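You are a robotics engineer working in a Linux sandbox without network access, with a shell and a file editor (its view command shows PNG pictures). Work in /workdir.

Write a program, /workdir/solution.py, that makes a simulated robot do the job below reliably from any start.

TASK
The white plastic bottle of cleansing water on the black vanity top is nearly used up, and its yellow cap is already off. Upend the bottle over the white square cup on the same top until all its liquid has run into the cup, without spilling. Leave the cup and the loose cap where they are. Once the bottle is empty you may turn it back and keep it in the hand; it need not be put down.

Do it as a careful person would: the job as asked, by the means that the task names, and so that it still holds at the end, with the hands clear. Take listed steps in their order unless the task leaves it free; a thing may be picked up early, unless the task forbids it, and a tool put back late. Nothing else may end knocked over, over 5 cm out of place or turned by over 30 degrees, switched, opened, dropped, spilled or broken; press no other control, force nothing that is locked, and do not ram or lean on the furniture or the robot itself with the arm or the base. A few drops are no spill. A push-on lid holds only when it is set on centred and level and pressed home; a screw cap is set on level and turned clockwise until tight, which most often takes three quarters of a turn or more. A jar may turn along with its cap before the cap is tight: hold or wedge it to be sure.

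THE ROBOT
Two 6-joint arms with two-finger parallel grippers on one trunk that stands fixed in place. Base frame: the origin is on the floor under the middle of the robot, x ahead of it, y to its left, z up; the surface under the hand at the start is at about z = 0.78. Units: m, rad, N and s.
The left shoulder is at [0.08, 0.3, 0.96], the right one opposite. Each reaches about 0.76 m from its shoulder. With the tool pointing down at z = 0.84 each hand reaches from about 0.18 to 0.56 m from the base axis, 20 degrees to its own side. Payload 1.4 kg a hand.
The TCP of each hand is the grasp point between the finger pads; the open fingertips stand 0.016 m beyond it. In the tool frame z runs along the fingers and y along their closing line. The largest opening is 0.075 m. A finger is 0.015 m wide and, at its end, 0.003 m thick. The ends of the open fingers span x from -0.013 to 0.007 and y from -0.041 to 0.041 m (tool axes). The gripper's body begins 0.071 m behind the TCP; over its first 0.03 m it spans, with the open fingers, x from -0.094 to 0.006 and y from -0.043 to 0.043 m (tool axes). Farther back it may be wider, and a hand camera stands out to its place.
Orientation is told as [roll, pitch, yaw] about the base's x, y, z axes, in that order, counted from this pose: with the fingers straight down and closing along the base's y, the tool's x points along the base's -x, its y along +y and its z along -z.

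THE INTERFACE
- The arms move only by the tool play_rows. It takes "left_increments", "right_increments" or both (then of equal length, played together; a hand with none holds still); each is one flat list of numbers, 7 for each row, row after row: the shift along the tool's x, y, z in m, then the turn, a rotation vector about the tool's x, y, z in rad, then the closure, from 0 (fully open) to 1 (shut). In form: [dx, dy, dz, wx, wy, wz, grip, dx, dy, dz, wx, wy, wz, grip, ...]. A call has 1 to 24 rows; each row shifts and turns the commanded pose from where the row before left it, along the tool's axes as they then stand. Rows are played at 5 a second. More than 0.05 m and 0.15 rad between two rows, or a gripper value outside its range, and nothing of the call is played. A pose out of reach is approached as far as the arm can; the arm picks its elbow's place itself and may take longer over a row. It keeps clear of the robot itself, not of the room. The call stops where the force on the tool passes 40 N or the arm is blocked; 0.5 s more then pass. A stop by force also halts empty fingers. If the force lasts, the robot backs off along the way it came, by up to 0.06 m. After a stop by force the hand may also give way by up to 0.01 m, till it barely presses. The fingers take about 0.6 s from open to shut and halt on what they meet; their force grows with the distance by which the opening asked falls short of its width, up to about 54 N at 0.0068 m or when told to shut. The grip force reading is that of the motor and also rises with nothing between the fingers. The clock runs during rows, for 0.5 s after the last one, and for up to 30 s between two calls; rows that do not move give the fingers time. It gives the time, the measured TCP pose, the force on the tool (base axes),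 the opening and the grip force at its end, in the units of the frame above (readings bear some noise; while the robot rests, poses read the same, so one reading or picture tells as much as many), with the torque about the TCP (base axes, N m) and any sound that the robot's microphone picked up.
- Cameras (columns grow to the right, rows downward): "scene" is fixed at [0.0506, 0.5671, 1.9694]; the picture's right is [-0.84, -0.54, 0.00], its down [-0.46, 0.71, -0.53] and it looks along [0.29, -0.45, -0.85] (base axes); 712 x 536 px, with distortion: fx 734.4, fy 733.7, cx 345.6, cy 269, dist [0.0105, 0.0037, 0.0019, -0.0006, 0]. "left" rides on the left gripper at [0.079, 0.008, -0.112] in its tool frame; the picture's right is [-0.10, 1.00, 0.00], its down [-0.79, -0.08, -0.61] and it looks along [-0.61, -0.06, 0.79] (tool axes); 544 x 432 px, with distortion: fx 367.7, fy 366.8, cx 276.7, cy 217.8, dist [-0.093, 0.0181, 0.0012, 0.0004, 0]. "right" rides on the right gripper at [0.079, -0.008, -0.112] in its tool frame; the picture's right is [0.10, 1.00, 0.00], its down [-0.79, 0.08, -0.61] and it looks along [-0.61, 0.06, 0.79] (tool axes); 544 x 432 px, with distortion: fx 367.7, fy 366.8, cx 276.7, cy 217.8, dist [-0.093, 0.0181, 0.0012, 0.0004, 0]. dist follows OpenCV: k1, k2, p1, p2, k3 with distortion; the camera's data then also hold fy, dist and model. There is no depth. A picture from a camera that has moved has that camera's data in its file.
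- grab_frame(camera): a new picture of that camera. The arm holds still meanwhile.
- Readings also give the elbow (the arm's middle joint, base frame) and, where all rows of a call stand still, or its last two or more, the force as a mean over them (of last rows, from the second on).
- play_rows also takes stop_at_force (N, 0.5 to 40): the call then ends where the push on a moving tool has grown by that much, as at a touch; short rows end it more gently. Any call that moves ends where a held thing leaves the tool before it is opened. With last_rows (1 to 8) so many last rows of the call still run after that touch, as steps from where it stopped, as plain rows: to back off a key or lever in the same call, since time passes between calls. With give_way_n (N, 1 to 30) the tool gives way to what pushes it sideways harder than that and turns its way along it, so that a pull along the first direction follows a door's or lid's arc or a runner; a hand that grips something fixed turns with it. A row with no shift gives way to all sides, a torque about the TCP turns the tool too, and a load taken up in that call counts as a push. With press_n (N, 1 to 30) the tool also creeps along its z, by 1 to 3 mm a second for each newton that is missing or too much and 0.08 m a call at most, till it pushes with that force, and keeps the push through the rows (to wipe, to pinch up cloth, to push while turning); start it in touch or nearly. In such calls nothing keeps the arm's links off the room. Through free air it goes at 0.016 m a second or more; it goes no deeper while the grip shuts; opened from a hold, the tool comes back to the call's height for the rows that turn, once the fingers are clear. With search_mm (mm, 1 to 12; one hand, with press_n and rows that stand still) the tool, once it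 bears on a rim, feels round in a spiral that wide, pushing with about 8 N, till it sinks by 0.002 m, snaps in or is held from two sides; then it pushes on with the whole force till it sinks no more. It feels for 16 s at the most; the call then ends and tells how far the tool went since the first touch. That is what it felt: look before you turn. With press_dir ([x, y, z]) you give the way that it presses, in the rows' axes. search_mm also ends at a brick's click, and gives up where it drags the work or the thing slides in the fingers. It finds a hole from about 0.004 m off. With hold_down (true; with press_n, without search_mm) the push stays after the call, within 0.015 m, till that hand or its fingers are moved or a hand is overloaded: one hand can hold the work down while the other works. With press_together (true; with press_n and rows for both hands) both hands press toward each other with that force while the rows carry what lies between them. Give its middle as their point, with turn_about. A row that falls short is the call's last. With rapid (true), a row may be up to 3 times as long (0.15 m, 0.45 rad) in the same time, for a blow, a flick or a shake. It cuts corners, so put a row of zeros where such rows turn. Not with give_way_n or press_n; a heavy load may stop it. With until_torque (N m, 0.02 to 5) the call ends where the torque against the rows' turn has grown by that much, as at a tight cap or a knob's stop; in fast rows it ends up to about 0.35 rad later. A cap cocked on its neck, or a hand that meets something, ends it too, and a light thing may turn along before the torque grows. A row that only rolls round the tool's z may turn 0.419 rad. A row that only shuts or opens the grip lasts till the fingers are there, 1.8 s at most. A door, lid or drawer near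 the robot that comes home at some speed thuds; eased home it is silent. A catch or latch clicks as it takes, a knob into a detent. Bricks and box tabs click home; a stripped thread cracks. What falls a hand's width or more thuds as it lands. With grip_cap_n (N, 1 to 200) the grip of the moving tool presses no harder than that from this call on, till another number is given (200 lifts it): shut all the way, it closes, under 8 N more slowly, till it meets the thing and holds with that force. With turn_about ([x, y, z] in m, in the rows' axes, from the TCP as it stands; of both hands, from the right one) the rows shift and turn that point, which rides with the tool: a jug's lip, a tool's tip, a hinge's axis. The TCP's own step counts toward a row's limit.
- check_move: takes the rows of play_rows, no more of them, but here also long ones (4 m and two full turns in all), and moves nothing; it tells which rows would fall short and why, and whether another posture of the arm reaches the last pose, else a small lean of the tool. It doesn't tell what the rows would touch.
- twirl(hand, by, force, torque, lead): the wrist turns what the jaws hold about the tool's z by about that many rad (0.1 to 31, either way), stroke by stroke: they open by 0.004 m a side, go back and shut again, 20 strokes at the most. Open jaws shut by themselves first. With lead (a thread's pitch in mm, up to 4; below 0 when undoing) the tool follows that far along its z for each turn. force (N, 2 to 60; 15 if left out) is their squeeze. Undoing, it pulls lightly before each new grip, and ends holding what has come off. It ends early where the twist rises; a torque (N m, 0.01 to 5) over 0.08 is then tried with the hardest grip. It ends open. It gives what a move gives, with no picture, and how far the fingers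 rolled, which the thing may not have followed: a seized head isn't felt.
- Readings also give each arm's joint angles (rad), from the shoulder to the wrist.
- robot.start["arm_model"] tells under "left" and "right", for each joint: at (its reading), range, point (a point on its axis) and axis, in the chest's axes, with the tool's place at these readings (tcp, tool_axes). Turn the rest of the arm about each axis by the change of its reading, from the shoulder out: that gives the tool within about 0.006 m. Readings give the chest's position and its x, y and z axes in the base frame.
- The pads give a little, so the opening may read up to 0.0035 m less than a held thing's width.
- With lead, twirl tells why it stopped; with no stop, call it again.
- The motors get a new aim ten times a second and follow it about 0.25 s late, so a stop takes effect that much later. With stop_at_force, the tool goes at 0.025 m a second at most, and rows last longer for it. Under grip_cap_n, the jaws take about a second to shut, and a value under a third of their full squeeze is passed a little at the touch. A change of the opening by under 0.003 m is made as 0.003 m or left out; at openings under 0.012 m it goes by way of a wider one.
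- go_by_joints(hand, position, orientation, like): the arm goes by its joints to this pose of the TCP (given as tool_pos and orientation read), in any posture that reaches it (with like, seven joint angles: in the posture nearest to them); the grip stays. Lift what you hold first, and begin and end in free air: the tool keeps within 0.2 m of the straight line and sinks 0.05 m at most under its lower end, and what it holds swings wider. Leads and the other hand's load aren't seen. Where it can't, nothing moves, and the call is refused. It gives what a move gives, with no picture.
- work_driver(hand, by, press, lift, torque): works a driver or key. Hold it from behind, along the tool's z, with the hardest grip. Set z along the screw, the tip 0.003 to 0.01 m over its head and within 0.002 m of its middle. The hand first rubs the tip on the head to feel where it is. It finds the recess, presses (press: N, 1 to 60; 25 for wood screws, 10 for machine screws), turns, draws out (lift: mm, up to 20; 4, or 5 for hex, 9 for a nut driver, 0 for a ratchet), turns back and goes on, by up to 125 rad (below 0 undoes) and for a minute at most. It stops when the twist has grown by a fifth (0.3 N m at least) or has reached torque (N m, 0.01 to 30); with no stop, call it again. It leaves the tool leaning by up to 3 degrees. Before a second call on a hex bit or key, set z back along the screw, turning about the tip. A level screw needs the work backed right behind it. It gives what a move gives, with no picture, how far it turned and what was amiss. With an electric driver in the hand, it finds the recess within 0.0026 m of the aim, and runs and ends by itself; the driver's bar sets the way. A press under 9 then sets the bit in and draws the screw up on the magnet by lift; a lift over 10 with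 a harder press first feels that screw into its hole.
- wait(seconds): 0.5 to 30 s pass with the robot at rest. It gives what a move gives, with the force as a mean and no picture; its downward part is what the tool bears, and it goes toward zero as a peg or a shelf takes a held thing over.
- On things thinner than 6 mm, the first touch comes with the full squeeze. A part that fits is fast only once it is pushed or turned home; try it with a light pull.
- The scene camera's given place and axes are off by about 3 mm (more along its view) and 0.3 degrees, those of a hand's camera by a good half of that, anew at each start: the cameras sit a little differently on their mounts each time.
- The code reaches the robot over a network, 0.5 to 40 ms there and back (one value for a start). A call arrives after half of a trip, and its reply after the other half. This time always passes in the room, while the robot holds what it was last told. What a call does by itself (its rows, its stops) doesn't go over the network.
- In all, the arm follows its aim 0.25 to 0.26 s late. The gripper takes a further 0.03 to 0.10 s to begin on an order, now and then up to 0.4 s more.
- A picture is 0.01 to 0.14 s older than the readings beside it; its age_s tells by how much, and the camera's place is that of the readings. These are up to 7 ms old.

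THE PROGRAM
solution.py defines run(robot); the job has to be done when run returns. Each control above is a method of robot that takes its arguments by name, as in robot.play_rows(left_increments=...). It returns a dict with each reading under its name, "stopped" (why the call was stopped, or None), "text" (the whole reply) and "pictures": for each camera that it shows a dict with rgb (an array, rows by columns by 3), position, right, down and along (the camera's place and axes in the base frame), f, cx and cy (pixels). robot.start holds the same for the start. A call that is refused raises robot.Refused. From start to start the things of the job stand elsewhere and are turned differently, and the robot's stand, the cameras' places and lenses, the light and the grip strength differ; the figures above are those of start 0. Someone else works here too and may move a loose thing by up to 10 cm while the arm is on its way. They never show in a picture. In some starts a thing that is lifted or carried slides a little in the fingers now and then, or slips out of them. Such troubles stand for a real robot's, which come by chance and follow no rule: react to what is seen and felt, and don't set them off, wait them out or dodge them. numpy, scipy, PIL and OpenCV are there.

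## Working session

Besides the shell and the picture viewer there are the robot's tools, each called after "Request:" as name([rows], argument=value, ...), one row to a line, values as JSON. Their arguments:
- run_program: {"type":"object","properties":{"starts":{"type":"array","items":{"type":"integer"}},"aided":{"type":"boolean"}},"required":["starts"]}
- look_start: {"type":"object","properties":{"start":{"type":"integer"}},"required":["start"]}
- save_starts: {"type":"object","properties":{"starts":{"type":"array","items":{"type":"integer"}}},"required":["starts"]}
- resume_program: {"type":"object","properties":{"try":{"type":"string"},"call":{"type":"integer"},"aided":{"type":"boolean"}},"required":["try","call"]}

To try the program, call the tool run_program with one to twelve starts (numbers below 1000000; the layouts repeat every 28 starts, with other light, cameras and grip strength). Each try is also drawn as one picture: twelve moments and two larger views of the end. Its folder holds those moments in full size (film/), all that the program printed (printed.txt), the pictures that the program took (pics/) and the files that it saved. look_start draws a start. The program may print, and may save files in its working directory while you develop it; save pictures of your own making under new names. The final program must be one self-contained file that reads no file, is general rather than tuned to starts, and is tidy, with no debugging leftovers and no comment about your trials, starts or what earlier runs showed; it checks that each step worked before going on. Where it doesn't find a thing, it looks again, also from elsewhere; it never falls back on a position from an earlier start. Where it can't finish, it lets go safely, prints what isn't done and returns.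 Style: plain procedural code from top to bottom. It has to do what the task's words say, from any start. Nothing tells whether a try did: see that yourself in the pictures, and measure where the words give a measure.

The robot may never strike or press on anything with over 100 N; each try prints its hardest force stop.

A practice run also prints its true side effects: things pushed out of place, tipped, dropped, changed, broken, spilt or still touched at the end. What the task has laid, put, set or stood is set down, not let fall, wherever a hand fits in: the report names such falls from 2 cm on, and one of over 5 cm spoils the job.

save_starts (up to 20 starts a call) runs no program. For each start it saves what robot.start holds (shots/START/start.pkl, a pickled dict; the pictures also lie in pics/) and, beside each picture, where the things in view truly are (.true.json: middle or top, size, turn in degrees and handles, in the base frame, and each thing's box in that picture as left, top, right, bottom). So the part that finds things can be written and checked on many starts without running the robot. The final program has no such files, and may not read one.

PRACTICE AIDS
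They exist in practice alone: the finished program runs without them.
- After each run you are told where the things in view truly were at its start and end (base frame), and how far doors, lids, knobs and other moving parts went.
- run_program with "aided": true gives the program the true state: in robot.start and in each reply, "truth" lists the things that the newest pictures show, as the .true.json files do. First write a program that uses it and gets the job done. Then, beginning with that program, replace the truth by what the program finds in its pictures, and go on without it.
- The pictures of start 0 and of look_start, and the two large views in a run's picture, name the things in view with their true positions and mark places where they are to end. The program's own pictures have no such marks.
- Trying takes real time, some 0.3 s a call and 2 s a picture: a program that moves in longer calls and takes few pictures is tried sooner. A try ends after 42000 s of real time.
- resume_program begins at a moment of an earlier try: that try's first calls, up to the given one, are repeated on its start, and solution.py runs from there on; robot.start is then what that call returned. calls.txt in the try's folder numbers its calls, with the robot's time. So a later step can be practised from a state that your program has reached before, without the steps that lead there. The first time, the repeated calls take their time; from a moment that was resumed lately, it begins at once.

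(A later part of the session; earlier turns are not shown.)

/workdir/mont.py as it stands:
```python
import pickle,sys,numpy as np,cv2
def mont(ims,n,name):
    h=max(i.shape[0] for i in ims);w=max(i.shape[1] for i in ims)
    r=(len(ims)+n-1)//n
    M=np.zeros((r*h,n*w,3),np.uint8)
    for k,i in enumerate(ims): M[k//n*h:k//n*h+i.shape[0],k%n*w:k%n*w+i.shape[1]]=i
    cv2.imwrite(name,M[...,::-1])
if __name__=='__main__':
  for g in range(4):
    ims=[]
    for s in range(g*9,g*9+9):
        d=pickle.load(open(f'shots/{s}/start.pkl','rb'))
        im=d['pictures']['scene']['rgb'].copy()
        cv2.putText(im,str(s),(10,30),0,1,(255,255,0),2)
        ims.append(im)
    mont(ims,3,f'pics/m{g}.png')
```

View /workdir/pics/m0.png

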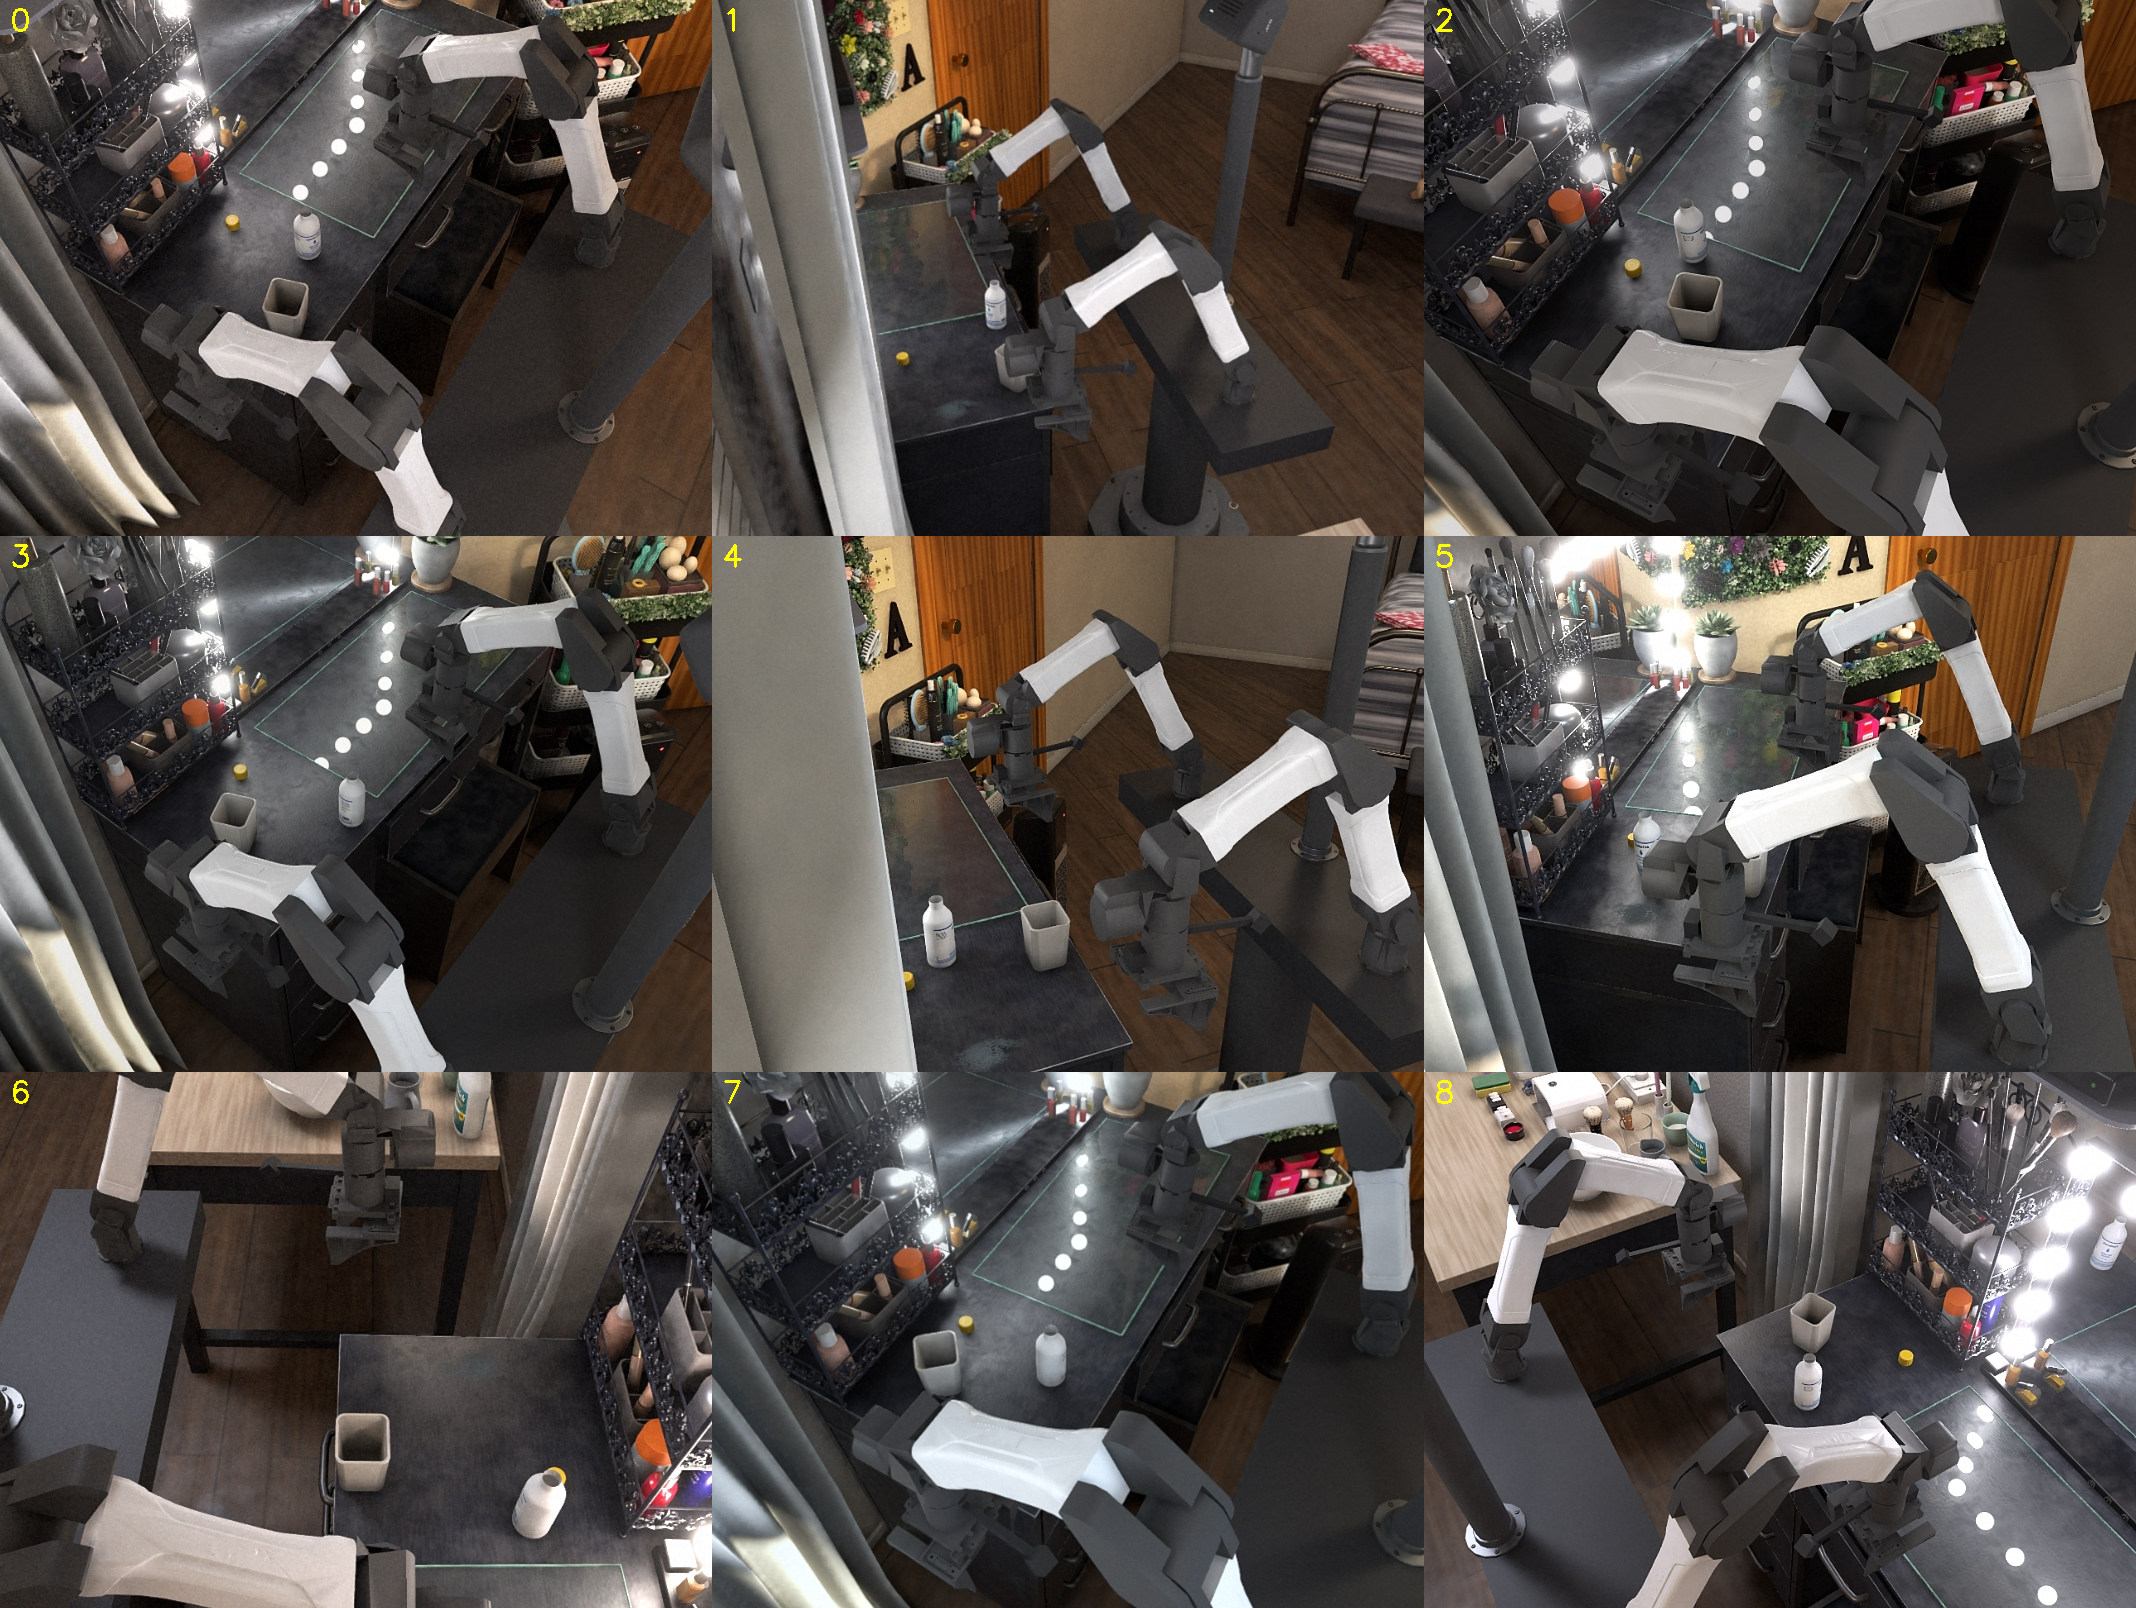

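View /workdir/pics/m2.png

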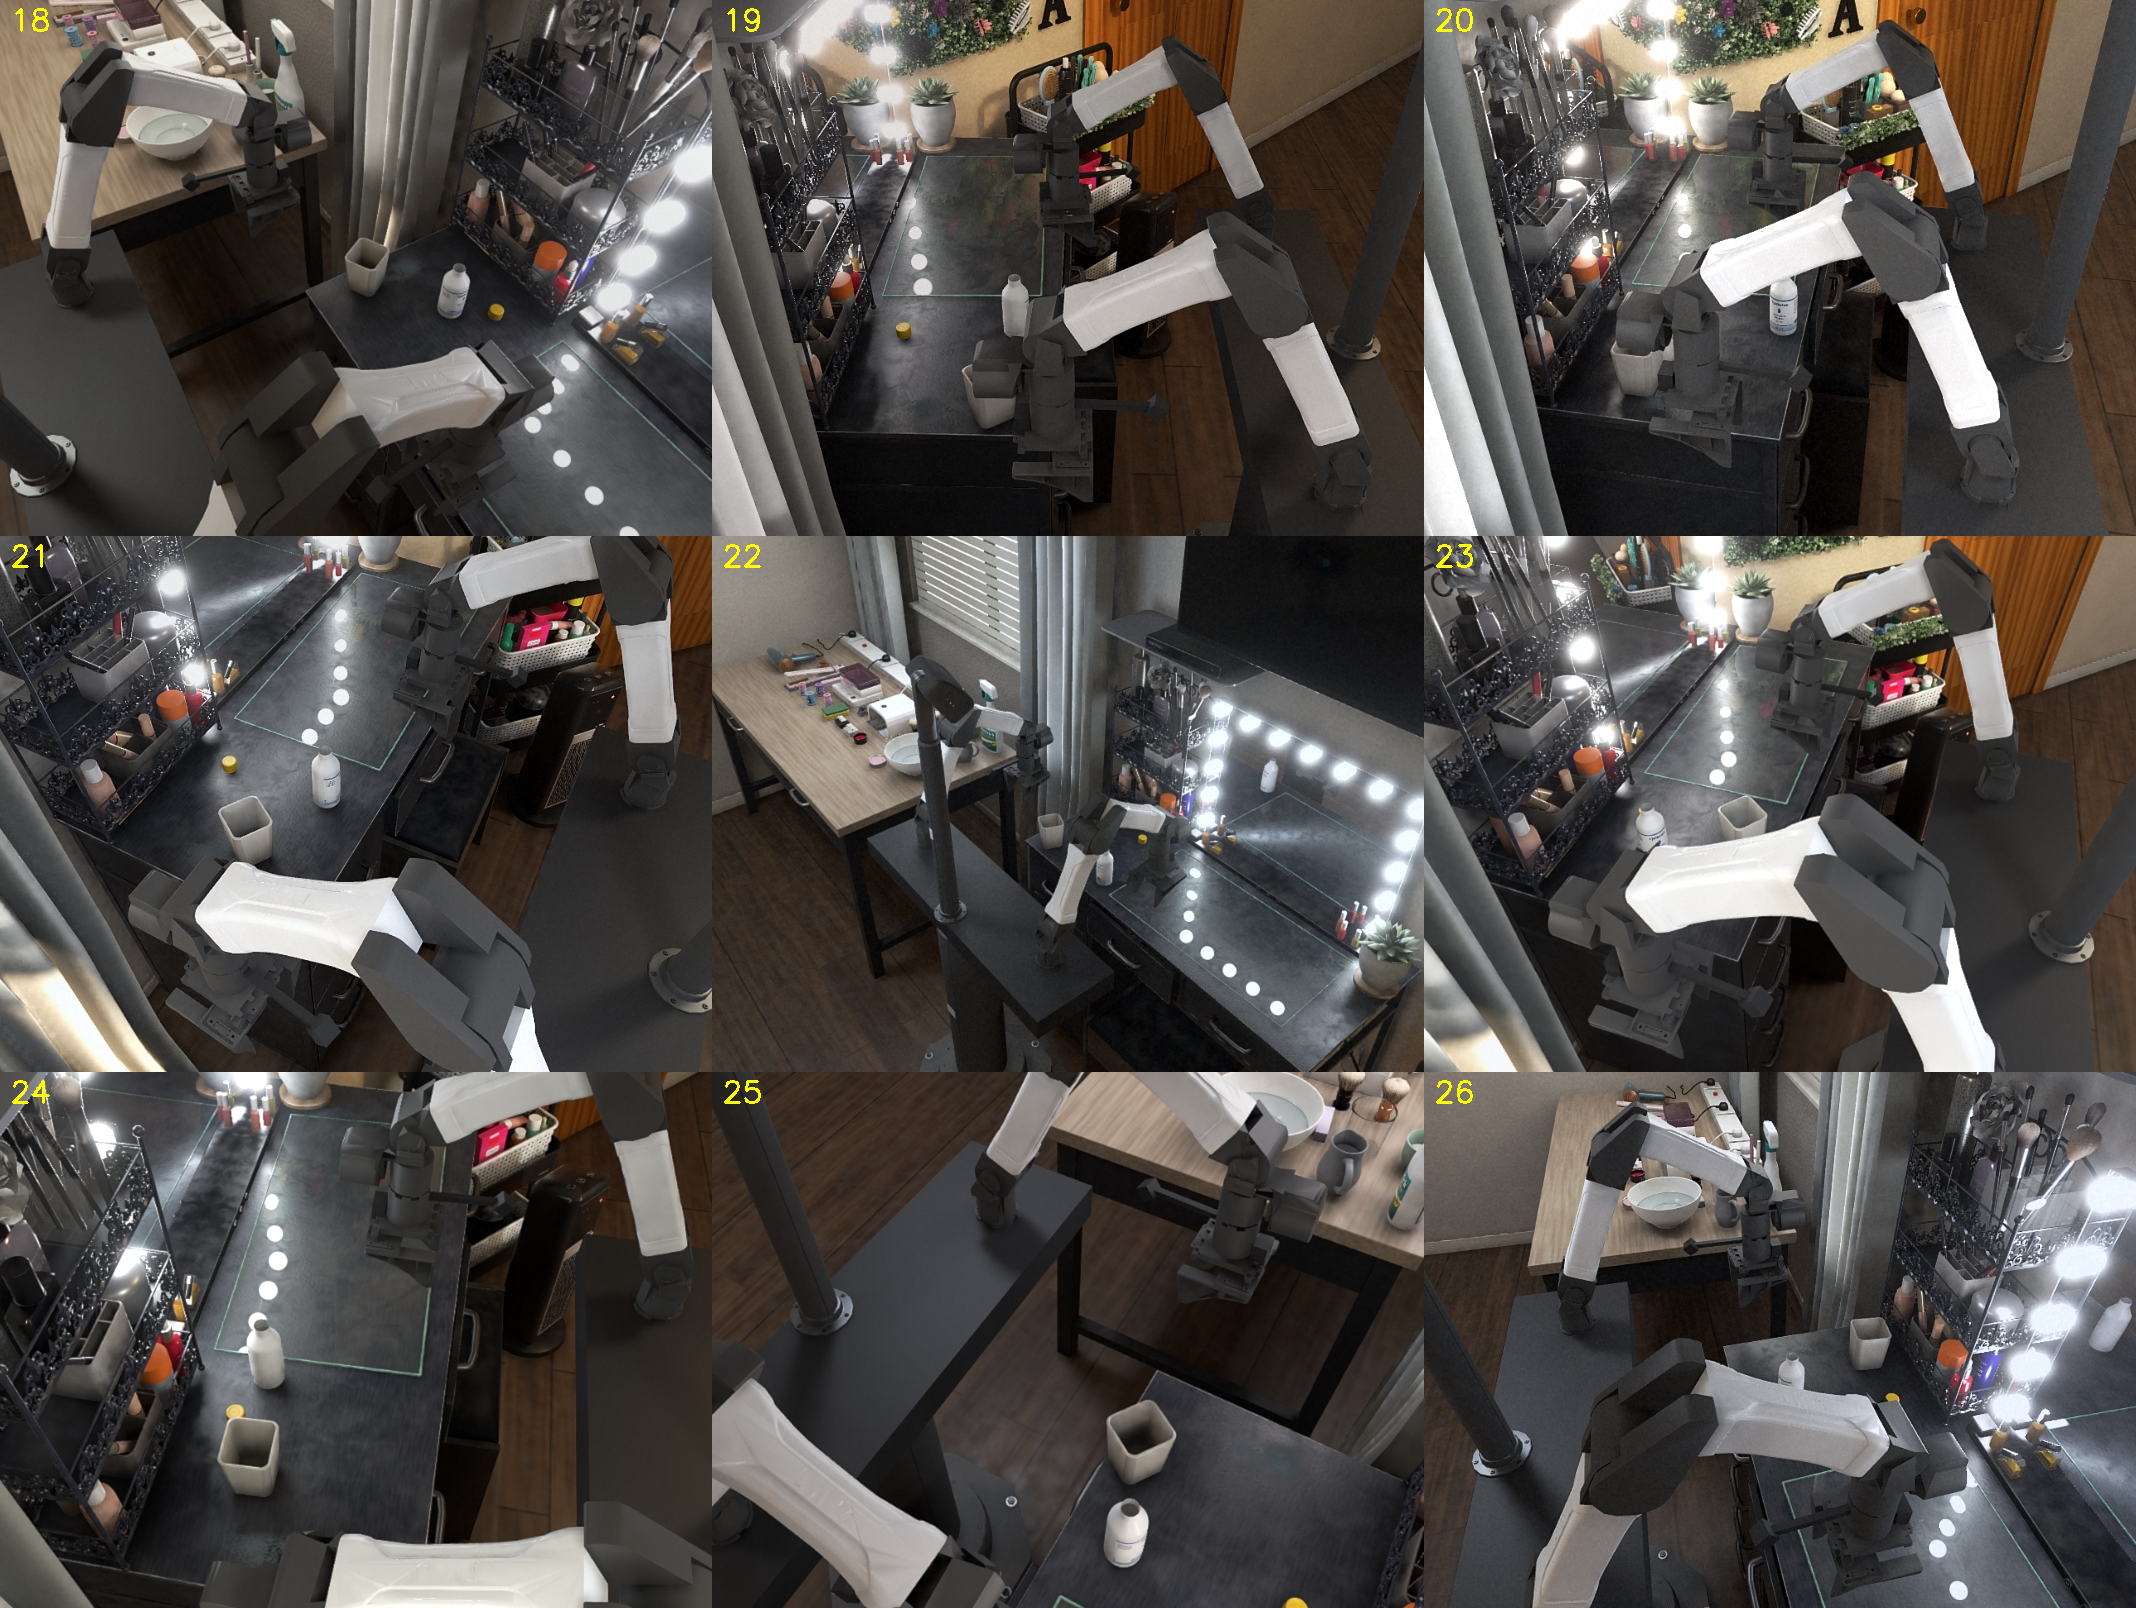

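View /workdir/pics/m3.png

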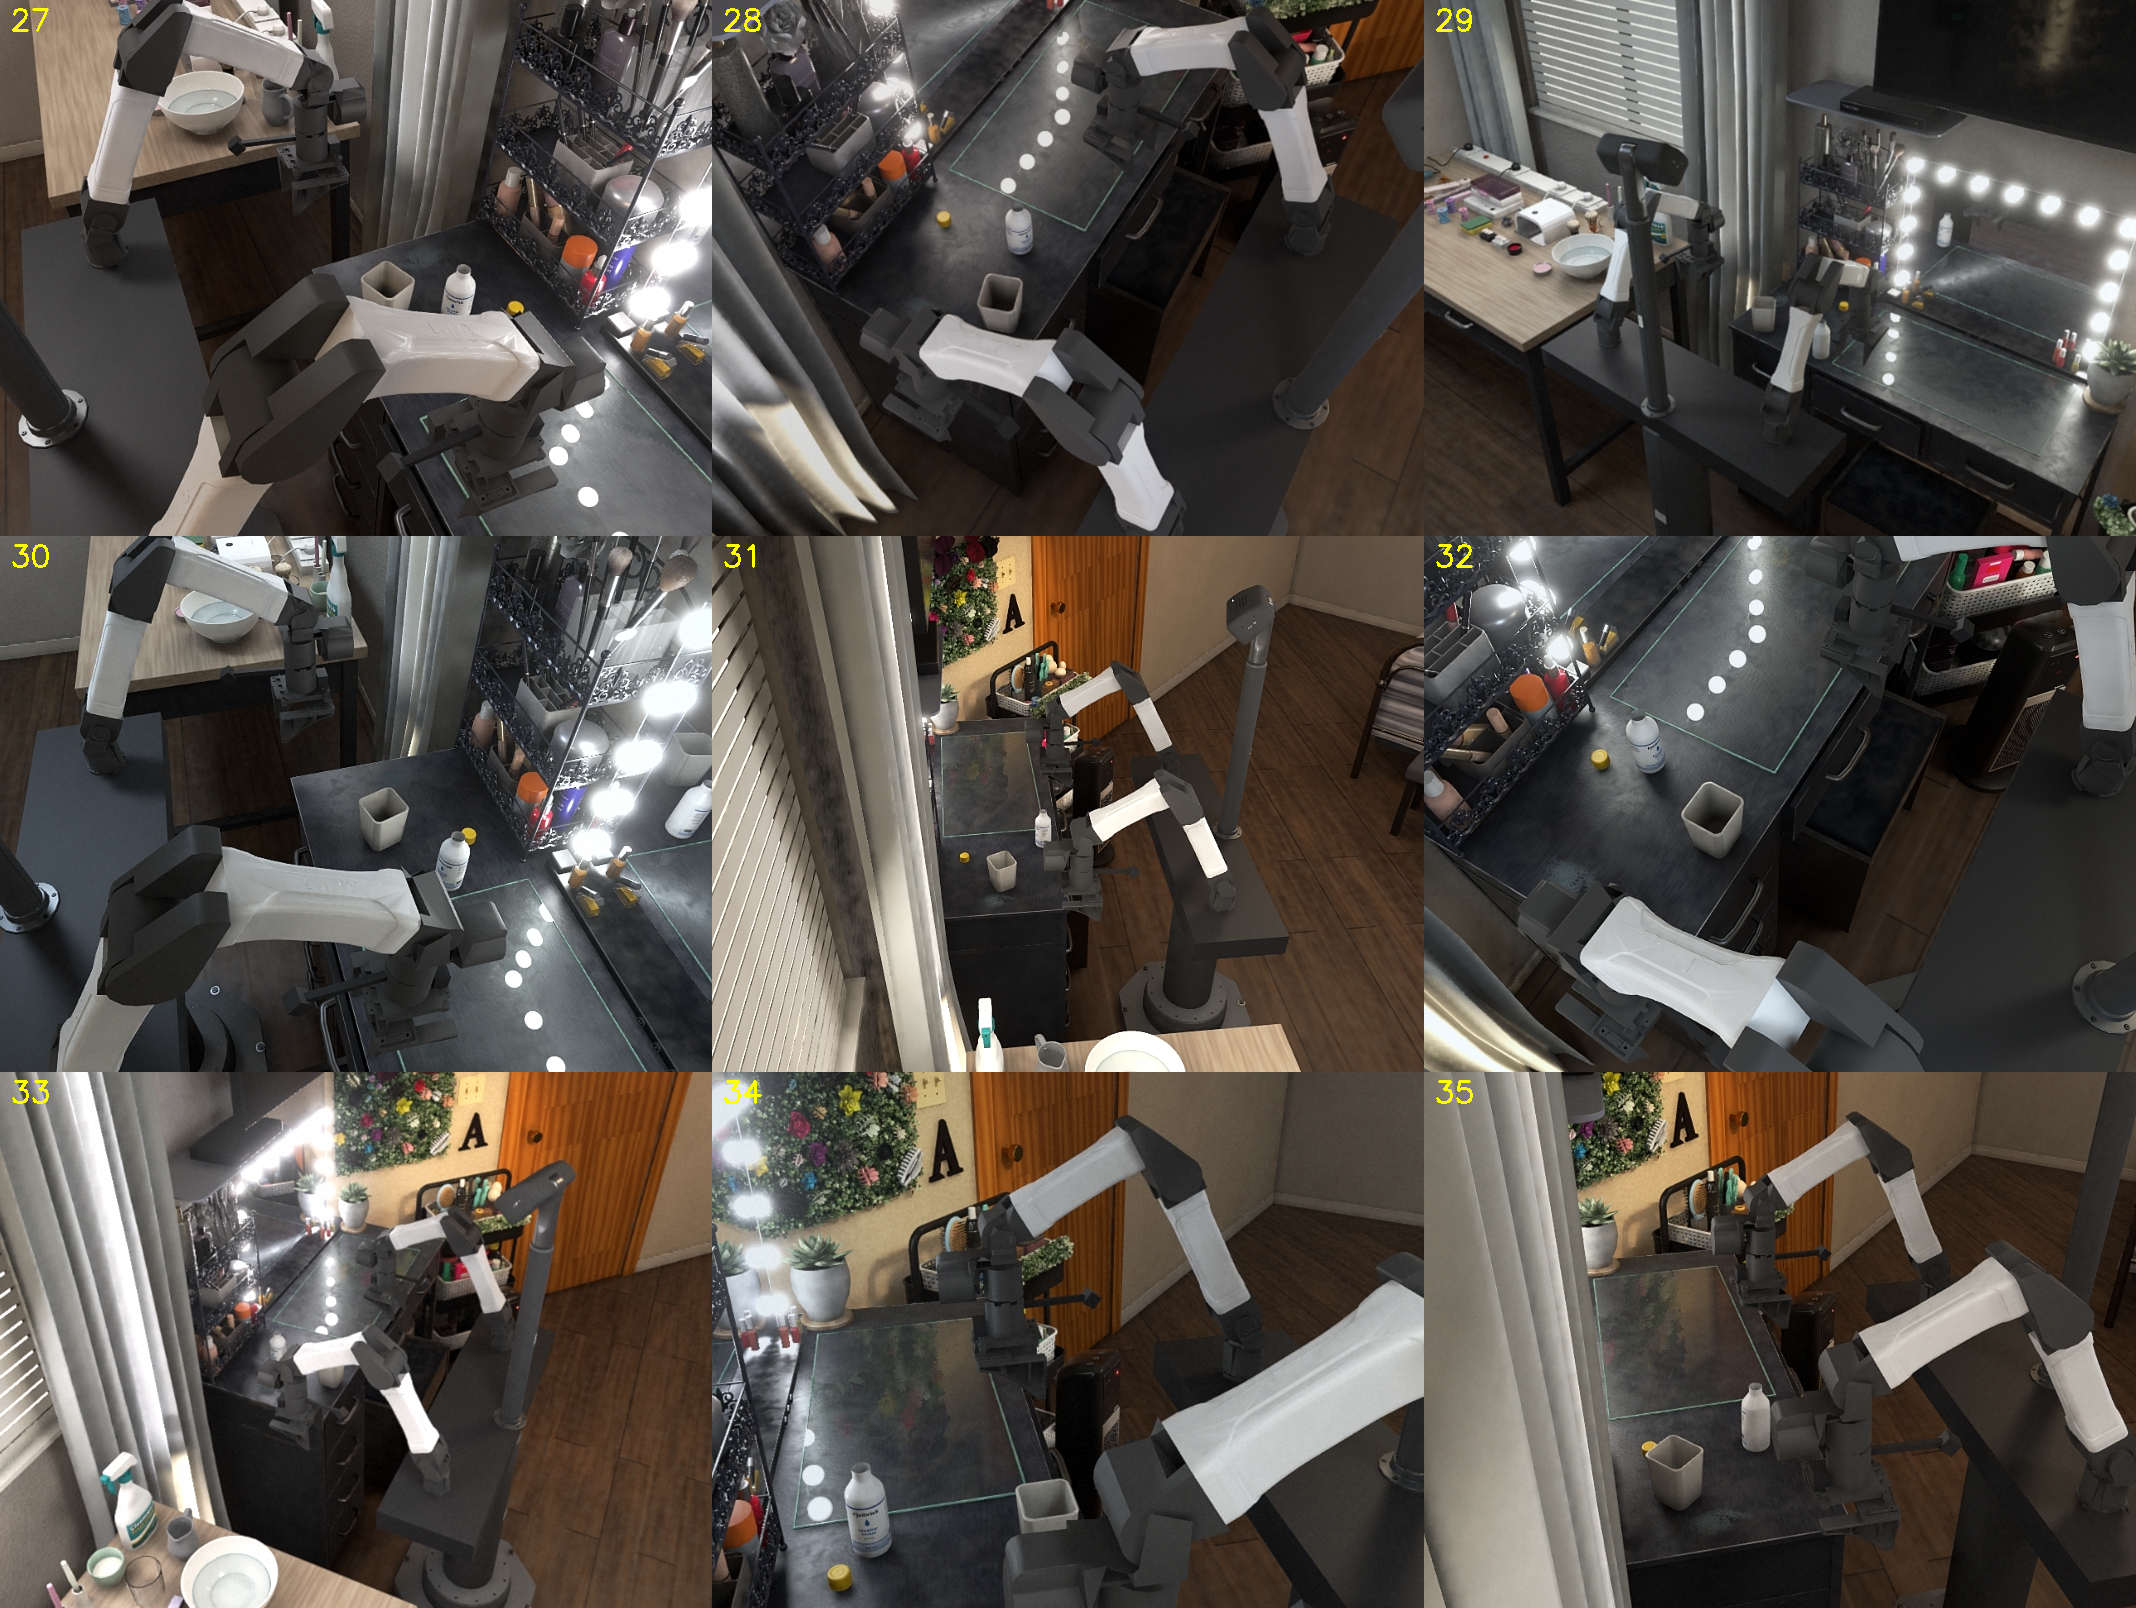

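```bash
mkdir -p /workdir/dev; cd /workdir/dev; cat > kin.py <<'E'
import numpy as np
from scipy.spatial.transform import Rotation as Rot
from scipy.optimize import least_squares
DOWN=np.diag([-1.,1.,-1.])
IDX=[0,1,3,4,5,6]
def rotv(v): return Rot.from_rotvec(v).as_matrix()
def rot_axis(a,t):
    K=np.array([[0,-a[2],a[1]],[a[2],0,-a[0]],[-a[1],a[0],0]])
    return np.eye(3)+np.sin(t)*K+(1-np.cos(t))*K@K
def rpy2R(o): return Rot.from_euler('xyz',o).as_matrix()@DOWN
def R2rpy(R): return Rot.from_matrix(R@DOWN).as_euler('xyz')
def make_arm(start,hand):
    m=start['arm_model'][hand]; c=np.array(start['chest position']); A=np.array(start['chest axes']).T
    ax=np.array(m['axis'])[IDX]@A.T; ax/=np.linalg.norm(ax,axis=1)[:,None]
    R=Rot.from_matrix(A@np.array(m['tool_axes']).T).as_matrix()
    return dict(hand=hand,at=np.array(m['at'])[IDX],lo=np.array(m['range'])[IDX,0],hi=np.array(m['range'])[IDX,1],pt=np.array(m['point'])[IDX]@A.T+c,ax=ax,p=A@np.array(m['tcp'])+c,R=R)
def fk_all(arm,q):
    R=np.eye(3);t=np.zeros(3);out=[]
    for i in range(6):
        Ri=rot_axis(arm['ax'][i],q[i]-arm['at'][i])
        t=t+R@(arm['pt'][i]-Ri@arm['pt'][i]);R=R@Ri
        out.append((R,t))
    return out
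def fk(arm,q):
    R,t=fk_all(arm,q)[-1]
    return R@arm['p']+t,R@arm['R']
def jac(arm,q):
    F=fk_all(arm,q);R,t=F[-1];p=R@arm['p']+t
    J=np.zeros((6,6))
    for i,(Ri,ti) in enumerate(F):
        a=Ri@arm['ax'][i];J[:3,i]=np.cross(a,p-(Ri@arm['pt'][i]+ti));J[3:,i]=a
    return p,R@arm['R'],J
def ik(arm,p,R,q0,margin=0.03,it=60):
    q=np.array(q0,float);W=np.array([1,1,1,.2,.2,.2])
    for _ in range(it):
        pp,RR,J=jac(arm,q)
        e=np.r_[p-pp,Rot.from_matrix(R@RR.T).as_rotvec()]*W
        if np.linalg.norm(e)<1e-5:break
        J=J*W[:,None]
        d=np.linalg.solve(J.T@J+1e-4*np.eye(6),J.T@e)
        d*=min(1,0.4/np.abs(d).max())
        q=np.clip(q+d,arm['lo']+margin,arm['hi']-margin)
    return q,np.linalg.norm(e)
def tool_R(az,a,roll=0.):
    """tool pointing toward azimuth az, a below the level"""
    return rotv([0,0,az])@rotv([0,-(np.pi/2-a),0])@DOWN@rotv([0,0,roll])
def q6(r,hand): return np.array(r[hand+'_joint angles'])[IDX]
def q7(q): return [float(x) for x in np.insert(q,2,0.)]
E
cat > t1.py <<'E'
from kin import *
import pickle
d=pickle.load(open('../shots/0/start.pkl','rb'))
for h in ['left','right']:
    A=make_arm(d,h)
    print(fk(A,q6(d,h)),d[h+'_tool_pos'],rpy2R(d[h+'_orientation']))
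    for a in [15,25]:
        for p in [(0.681,-0.02),(0.672,-0.031),(0.653,-0.097),(0.453,-0.162),(0.388,-0.067),(0.618,0.081)]:
            b=A['pt'][0];az=np.arctan2(p[1]-b[1],p[0]-b[0])
            q,e=ik(A,np.array([*p,0.86]),tool_R(az,np.radians(a)),A['at'])
            print(h,a,p,np.round(q,2),round(e,4))
E
python3 t1.py
cd ..; python3 -c "
import cv2,pickle,numpy as np
from mont import mont
ims=[]
for s,box in [(34,(100,370,220,530)),(24,(200,230,320,440)),(4,(360,290,560,500)),(25,(420,30,640,240)),(6,(250,0,450,200)),(5,(200,260,430,500))]:
    im=pickle.load(open(f'shots/{s}/start.pkl','rb'))['pictures']['scene']['rgb'][box[1]:box[3],box[0]:box[2]]
    im=(255*(im/255.)**0.7).astype(np.uint8)
    k=min(560/im.shape[0],520/im.shape[1])
    ims.append(cv2.resize(im,None,fx=k,fy=k,interpolation=cv2.INTER_CUBIC))
mont(ims,3,'pics/z.png')
"
```

```text
(array([0.40091782, 0.29736547, 0.90043025]), array([[-0.99992276,  0.00991246,  0.00749825],
       [ 0.00986118,  0.99992795, -0.00684502],
       [-0.00756556, -0.00677055, -0.99994846]])) [0.4005, 0.2973, 0.9002] [[-0.9999375   0.01003459  0.00492961]
 [ 0.00999971  0.99992515 -0.00704959]
 [-0.00499998 -0.00699986 -0.999963  ]]
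left 15 (0.681, -0.02) [ 0.48  1.09  1.2  -0.46  1.57 -0.  ] 0.0
left 15 (0.672, -0.031) [ 0.5   1.08  1.22 -0.47  1.57 -0.  ] 0.0
left 15 (0.653, -0.097) [ 0.59  1.16  1.07 -0.39  1.57 -0.  ] 0.0
left 15 (0.453, -0.162) [ 0.87  0.8   1.81 -0.77  1.57 -0.  ] 0.0
left 15 (0.388, -0.067) [ 0.84  0.53  2.36 -1.06  1.57 -0.  ] 0.0
left 15 (0.618, 0.081) [ 0.37  0.78  1.85 -0.79  1.57 -0.  ] 0.0
left 25 (0.681, -0.02) [ 0.48  1.12  0.98 -0.1   1.57 -0.  ] 0.0
left 25 (0.672, -0.031) [ 0.5   1.11  1.01 -0.11  1.57 -0.  ] 0.0
left 25 (0.653, -0.097) [ 0.59  1.21  0.8  -0.01  1.57 -0.  ] 0.0
left 25 (0.453, -0.162) [ 0.87  0.77  1.67 -0.43  1.57 -0.  ] 0.0
left 25 (0.388, -0.067) [ 0.84  0.45  2.25 -0.7   1.57 -0.  ] 0.0
left 25 (0.618, 0.081) [ 0.37  0.75  1.71 -0.45  1.57 -0.  ] 0.0
(array([ 0.39762311, -0.29995424,  0.88438118]), array([[-9.99993170e-01, -1.18152487e-04,  3.69410485e-03],
       [-7.44241987e-05,  9.99929959e-01,  1.18352139e-02],
       [-3.69524447e-03,  1.18348581e-02, -9.99923138e-01]])) [0.3976, -0.3003, 0.8844] [[-9.99995500e-01 -3.59990820e-05  2.99977950e-03]
 [ 0.00000000e+00  9.99928001e-01  1.19997120e-02]
 [-2.99999550e-03  1.19996580e-02 -9.99923501e-01]]
right 15 (0.681, -0.02) [ 0.42  1.02  1.34 -0.53  1.57  0.  ] 0.0
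right 15 (0.672, -0.031) [ 0.41  0.98  1.43 -0.58  1.57  0.  ] 0.0
right 15 (0.653, -0.097) [ 0.33  0.85  1.69 -0.71  1.57  0.  ] 0.0
right 15 (0.453, -0.162) [ 0.34  0.38  2.69 -1.24  1.57  0.  ] 0.0
right 15 (0.388, -0.067) [ 0.62  0.36  2.75 -1.27  1.57  0.  ] 0.0
right 15 (0.618, 0.081) [ 0.6   1.01  1.38 -0.55  1.57  0.  ] 0.0
right 25 (0.681, -0.02) [ 0.42  1.04  1.15 -0.18  1.57  0.  ] 0.0
right 25 (0.672, -0.031) [ 0.41  0.98  1.26 -0.23  1.57  0.  ] 0.0
right 25 (0.653, -0.097) [ 0.33  0.83  1.55 -0.37  1.57  0.  ] 0.0
right 25 (0.453, -0.162) [ 0.34  0.25  2.58 -0.82  1.57  0.  ] 0.0
right 25 (0.388, -0.067) [ 0.62  0.21  2.64 -0.84  1.57  0.  ] 0.0
right 25 (0.618, 0.081) [ 0.6   1.01  1.2  -0.2   1.57  0.  ] 0.0
```

View /workdir/pics/z.png

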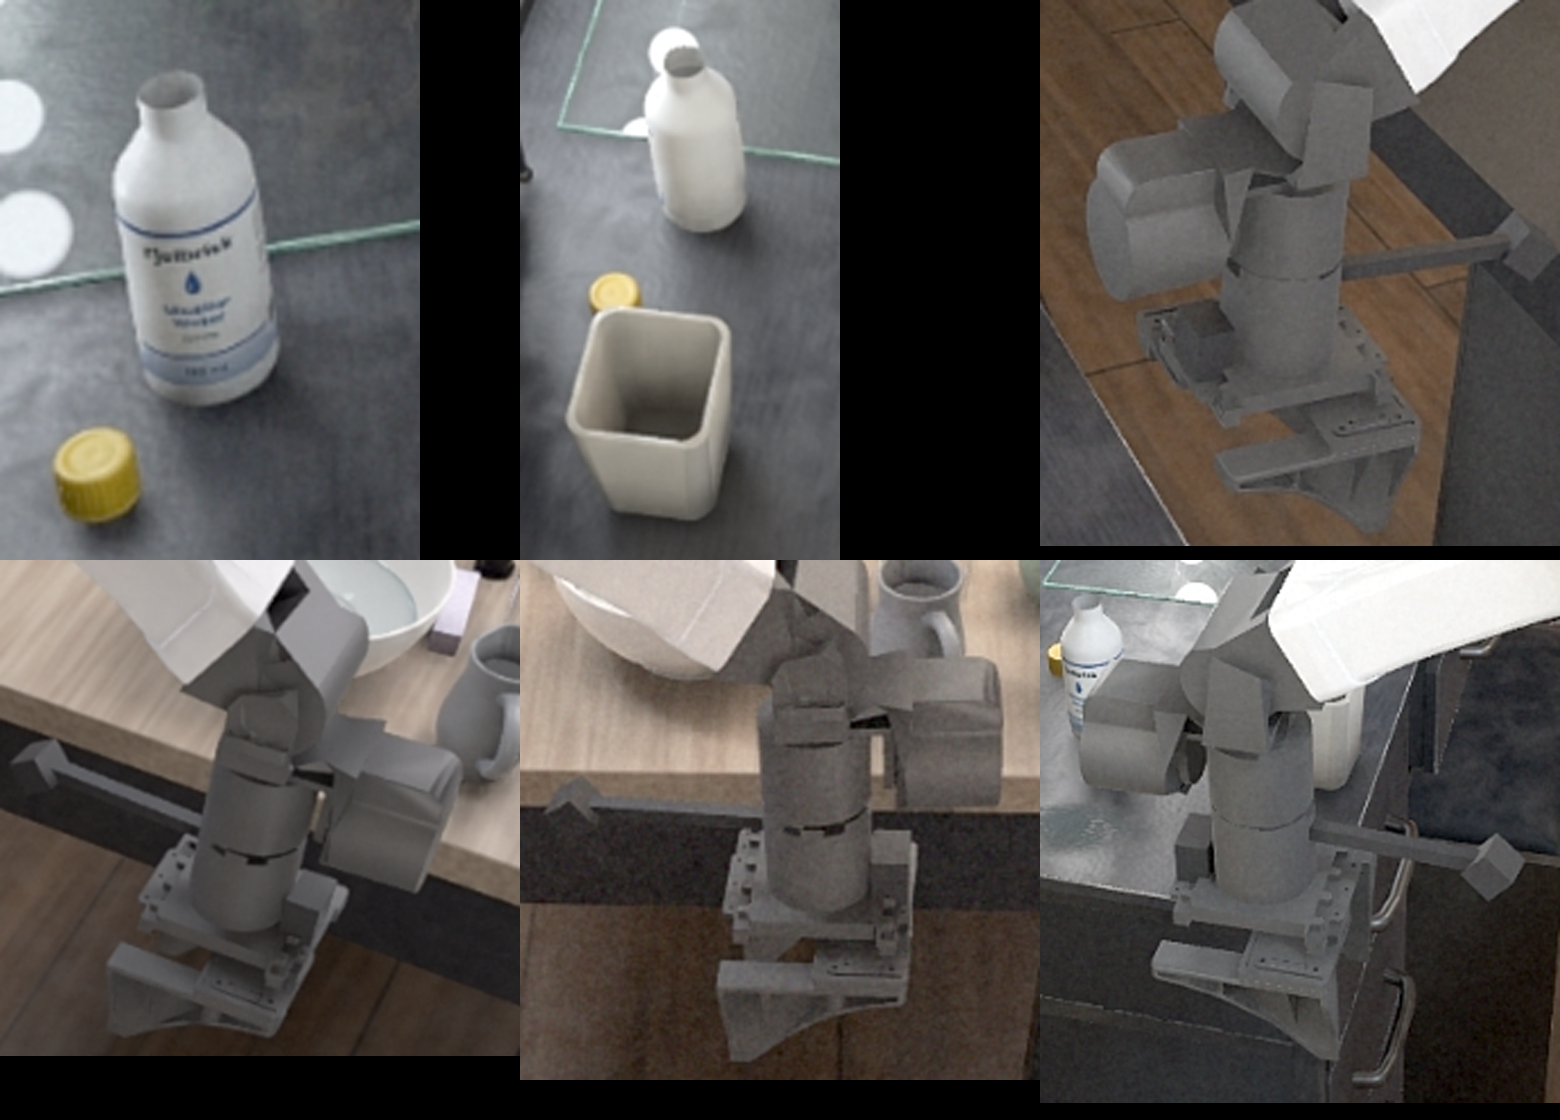

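```bash
cd /workdir/dev; cat > mv.py <<'E'
import pickle
LOG=[]
S={}
def init(robot):
    r=robot.start
    S['r']=r
    for h in ('left','right'):
        S[h]=dict(arm=make_arm(r,h),p=np.array(r[h+'_tool_pos']),R=rpy2R(r[h+'_orientation']),grip=0.)
def meas(h,r=None):
    r=r or S['r']
    return np.array(r[h+'_tool_pos']),rpy2R(r[h+'_orientation'])
def play(robot,h,poses,grip=None,**kw):
    H=S[h]
    if grip is not None:H['grip']=grip
    for k in range(0,len(poses),24):
        rows=[]
        for p,R in poses[k:k+24]:
            rows+=list(H['R'].T@(p-H['p']))+list(Rot.from_matrix(H['R'].T@R).as_rotvec())+[H['grip']]
            H['p'],H['R']=p,R
        r=robot.play_rows(**{h+'_increments':[float(x) for x in rows]},**kw)
        S['r']=r
        if r['stopped']:
            print('STOP',r['stopped']);break
    return r
def line(h,p,R,dp=0.03,dr=0.1):
    H=S[h];w=Rot.from_matrix(H['R'].T@R).as_rotvec()
    n=int(max(1,np.ceil(np.linalg.norm(p-H['p'])/dp),np.ceil(np.linalg.norm(w)/dr)))
    return [(H['p']+(p-H['p'])*k/n,H['R']@rotv(w*k/n)) for k in range(1,n+1)]
def report(h,tag=''):
    p,R=meas(h);H=S[h]
    print(tag,h,'t',S['r']['time'],'dp',np.round(p-H['p'],4),'dR',np.round(np.degrees(Rot.from_matrix(R@H['R'].T).as_rotvec()),1),'q',q6(S['r'],h),'F',S['r'][h+'_wrist_force'],'w',S['r'][h+'_gripper_width'],S['r'][h+'_gripper_force'])
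def snap(robot,cam,tag):
    r=robot.grab_frame(camera=cam);S['r']={**S['r'],**r}
    LOG.append((tag,cam,r))
    return r['pictures'][cam]
def dump(): pickle.dump(LOG,open('log.pkl','wb'))
def truth(r,name):
    T=r['truth']
    if isinstance(T,dict):T=T.get('things',T)
    for t in T:
        if t['name']==name:return t
E
cat > e1.py <<'E'
def run(robot):
    init(robot)
    print(str(robot.start['truth'])[:600])
    b=np.array(truth(robot.start,'micellar water bottle')['centre']);c=np.array(truth(robot.start,'square cup')['centre'])
    try:
      for h in ('right','left'):
        A=S[h]['arm'];s=A['pt'][0];tg=(b+c)/2
        az=np.arctan2(tg[1]-s[1],tg[0]-s[0]);u=np.array([np.cos(az),np.sin(az),0])
        for k,(a,back,z) in enumerate([(70,0.18,1.05),(55,0.25,1.05),(45,0.2,1.0),(55,0.25,1.05)]):
            p=np.r_[tg[:2],z]-u*back
            r=play(robot,h,line(h,p,tool_R(az,np.radians(a))))
            report(h)
            if k==0: print(r['text'], r.keys(), r['pictures'].keys())
            snap(robot,h,f'look{k}')
            play(robot,h,[(S[h]['p'],S[h]['R'])]*2);report(h,'again')
      snap(robot,'scene','end')
    finally: dump()
E
cat kin.py mv.py e1.py > ../solution.py
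```

```text
(no output)
```

Request:
run_program(starts=[0], aided=true)

```text
start 0: the program ran to its end; ended at 19 s after 25 calls; force stops 0; side effects: none; picture: runs/003_start0/film.png
truly, at the start (base frame, m): micellar water bottle middle [0.531, -0.07, 0.846], turned -112.0 degrees; square cup middle [0.473, 0.081, 0.826], turned -72.0 degrees; wide vanity drawer middle [0.522, -0.307, 0.682], slid to 0.024 (shut 0.0, open 0.281); blush palette lid middle [0.454, -0.225, 0.662], turned to -0.0 degrees (shut 0.0, open 130.0); contour palette lid middle [0.463, -0.375, 0.662], turned to -0.0 degrees (shut 0.0, open 130.0); glass plate middle [0.607, -0.459, 0.782], turned -88.0 degrees; top vanity drawer middle [0.542, 0.032, 0.653], slid to 0.0 (shut 0.0, open 0.281); lid middle [0.69, -0.04, 0.789], turned -90.0 degrees; foundation cap middle [0.792, 0.158, 0.911], turned -90.0 degrees; foundation bottle middle [0.792, 0.158, 0.862], turned -90.0 degrees; mirror colour key middle [0.797, -0.42, 0.789], slid to -0.0 (shut 0.0, open 0.002); wedge perfume bottle middle [0.817, -0.232, 0.822], turned -90.0 degrees; cuticle oil cap middle [0.816, -0.191, 0.864], turned -90.0 degrees; cuticle oil bottle middle [0.816, -0.191, 0.834], turned -90.0 degrees; concealer tube cap middle [0.796, 0.106, 0.913], turned -90.0 degrees; serum cap middle [0.79, -0.089, 0.906], turned -90.0 degrees
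truly, at the end (base frame, m): micellar water bottle middle [0.531, -0.07, 0.846], turned -112.0 degrees; square cup middle [0.473, 0.081, 0.826], turned -72.0 degrees; blush palette lid middle [0.454, -0.225, 0.662], turned to -0.0 degrees (shut 0.0, open 130.0)
truly, parts that move: wide vanity drawer slides from 0 (shut) to 281 (open) mm: 24 at the start, 24 to 24 on the way, 24 at the end; blush palette lid turns from 0 (shut) to 130 (open) degrees: -0 at the start, -0 to -0 on the way, -0 at the end; contour palette lid turns from 0 (shut) to 130 (open) degrees: -0 at the start, -0 to -0 on the way, -0 at the end; top vanity drawer slides from 0 (shut) to 281 (open) mm: 0 at the start, 0 to 0 on the way, 0 at the end; mirror colour key slides from 0 (shut) to 2 (open) mm: -0 at the start, -0 to -0 on the way, -0 at the end
 0.1] q [ 0.604 -0.305  1.892  0.949  1.571 -0.002] F [0.6, 0.4, -2.7] w 0.0749 0.1
 left t 11.9 dp [-0.0021  0.0004 -0.0045] dR [ 0.2  0.3 -0.4] q [ 0.59   0.178  1.365  1.257  1.569 -0.003] F [-4.1, 3.0, -5.7] w 0.0749 0.1
time: 11.9
left_tool_pos: [0.3501, 0.1057, 1.0455]
left_orientation: [0.0, -0.342, -0.594]
left_wrist_force: [-4.1, 3.0, -5.7]
left_ft_torque: [-0.08, -0.06, -0.07]
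left_gripper_width: 0.0749
left_gripper_force: 0.1
left_joint angles: [0.59, 0.178, 0.0, 1.365, 1.257, 1.569, -0.003]
left_elbow: [0.116, 0.263, 1.2199]
right_tool_pos: [0.2962, -0.137, 1.0452]
right_orientation: [0.0, -0.606, 0.606]
right_wrist_force: [1.1, -0.6, -2.3]
right_ft_torque: [0.0, 0.01, -0.02]
right_gripper_width: 0.0749
right_gripper_force: 0.0
right_joint angles: [0.604, -0.305, 0.0, 1.892, 0.949, 1.571, -0.002]
right_elbow: [0.0109, -0.3338, 1.212]
left joints allow a turn about the tool's z of: [2.094, -2.094]
chest position: [0.0001, 0.0, 0.9599]
chest axes: [[1.0, 0.0, 0.0], [0.0, 1.0, 0.0], [0.0, 0.0, 1.0]] dict_keys(['stopped', 'text', 'time', 'left_tool_pos', 'left_orientation', 'left_wrist_force', 'left_ft_torque', 'left_gripper_width', 'left_gripper_force', 'left_joint angles', 'left_elbow', 'right_tool_pos', 'right_orientation', 'right_wrist_force', 'right_ft_torque', 'right_gripper_width', 'right_gripper_force', 'right_joint angles', 'right_elbow', "left joints allow a turn about the tool's z of", 'chest position', 'chest axes', 'truth', 'pictures']) dict_keys([])
again left t 12.8 dp [-0.0022  0.0002 -0.0043] dR [ 0.2  0.4 -0.4] q [ 0.59   0.178  1.365  1.257  1.569 -0.003] F [-1.2, 1.8, -2.6] w 0.0749 0.1
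 left t 13.9 dp [ 0.0001 -0.0012  0.0009] dR [-0.3  0.2 -0.5] q [ 0.586 -0.323  1.883  0.972  1.56  -0.005] F [3.4, -1.3, 3.7] w 0.0749 0.1
again left t 14.9 dp [-0.0003 -0.0013  0.0002] dR [-0.2  0.4 -0.5] q [ 0.586 -0.323  1.885  0.972  1.56  -0.005] F [1.9, -0.2, 3.0] w 0.0749 0.0
 left t 16.0 dp [-0.0018 -0.0013  0.0028] dR [-0.5  0.  -0.1] q [ 0.592 -0.314  2.155  0.51   1.567  0.007] F [-2.6, 0.4, -0.9] w 0.0749 0.0
again left t 16.9 dp [-0.0019 -0.0013  0.0027] dR [-0.5  0.  -0.1] q [ 0.592 -0.314  2.155  0.51   1.569  0.007] F [0.1, -1.6, 1.4] w 0.0749 0.1
 left t 18.0 dp [-0.0017  0.0006 -0.0026] dR [ 0.5 -0.  -0.5] q [ 0.592 -0.333  1.902  0.965  1.574 -0.007] F [-0.8, 2.4, -4.1] w 0.0749 0.1
again left t 19.0 dp [-0.0017  0.0006 -0.0026] dR [ 0.5 -0.1 -0.5] q [ 0.592 -0.333  1.902  0.965  1.574 -0.007] F [-0.1, 1.4, -1.9] w 0.0749 0.1
```

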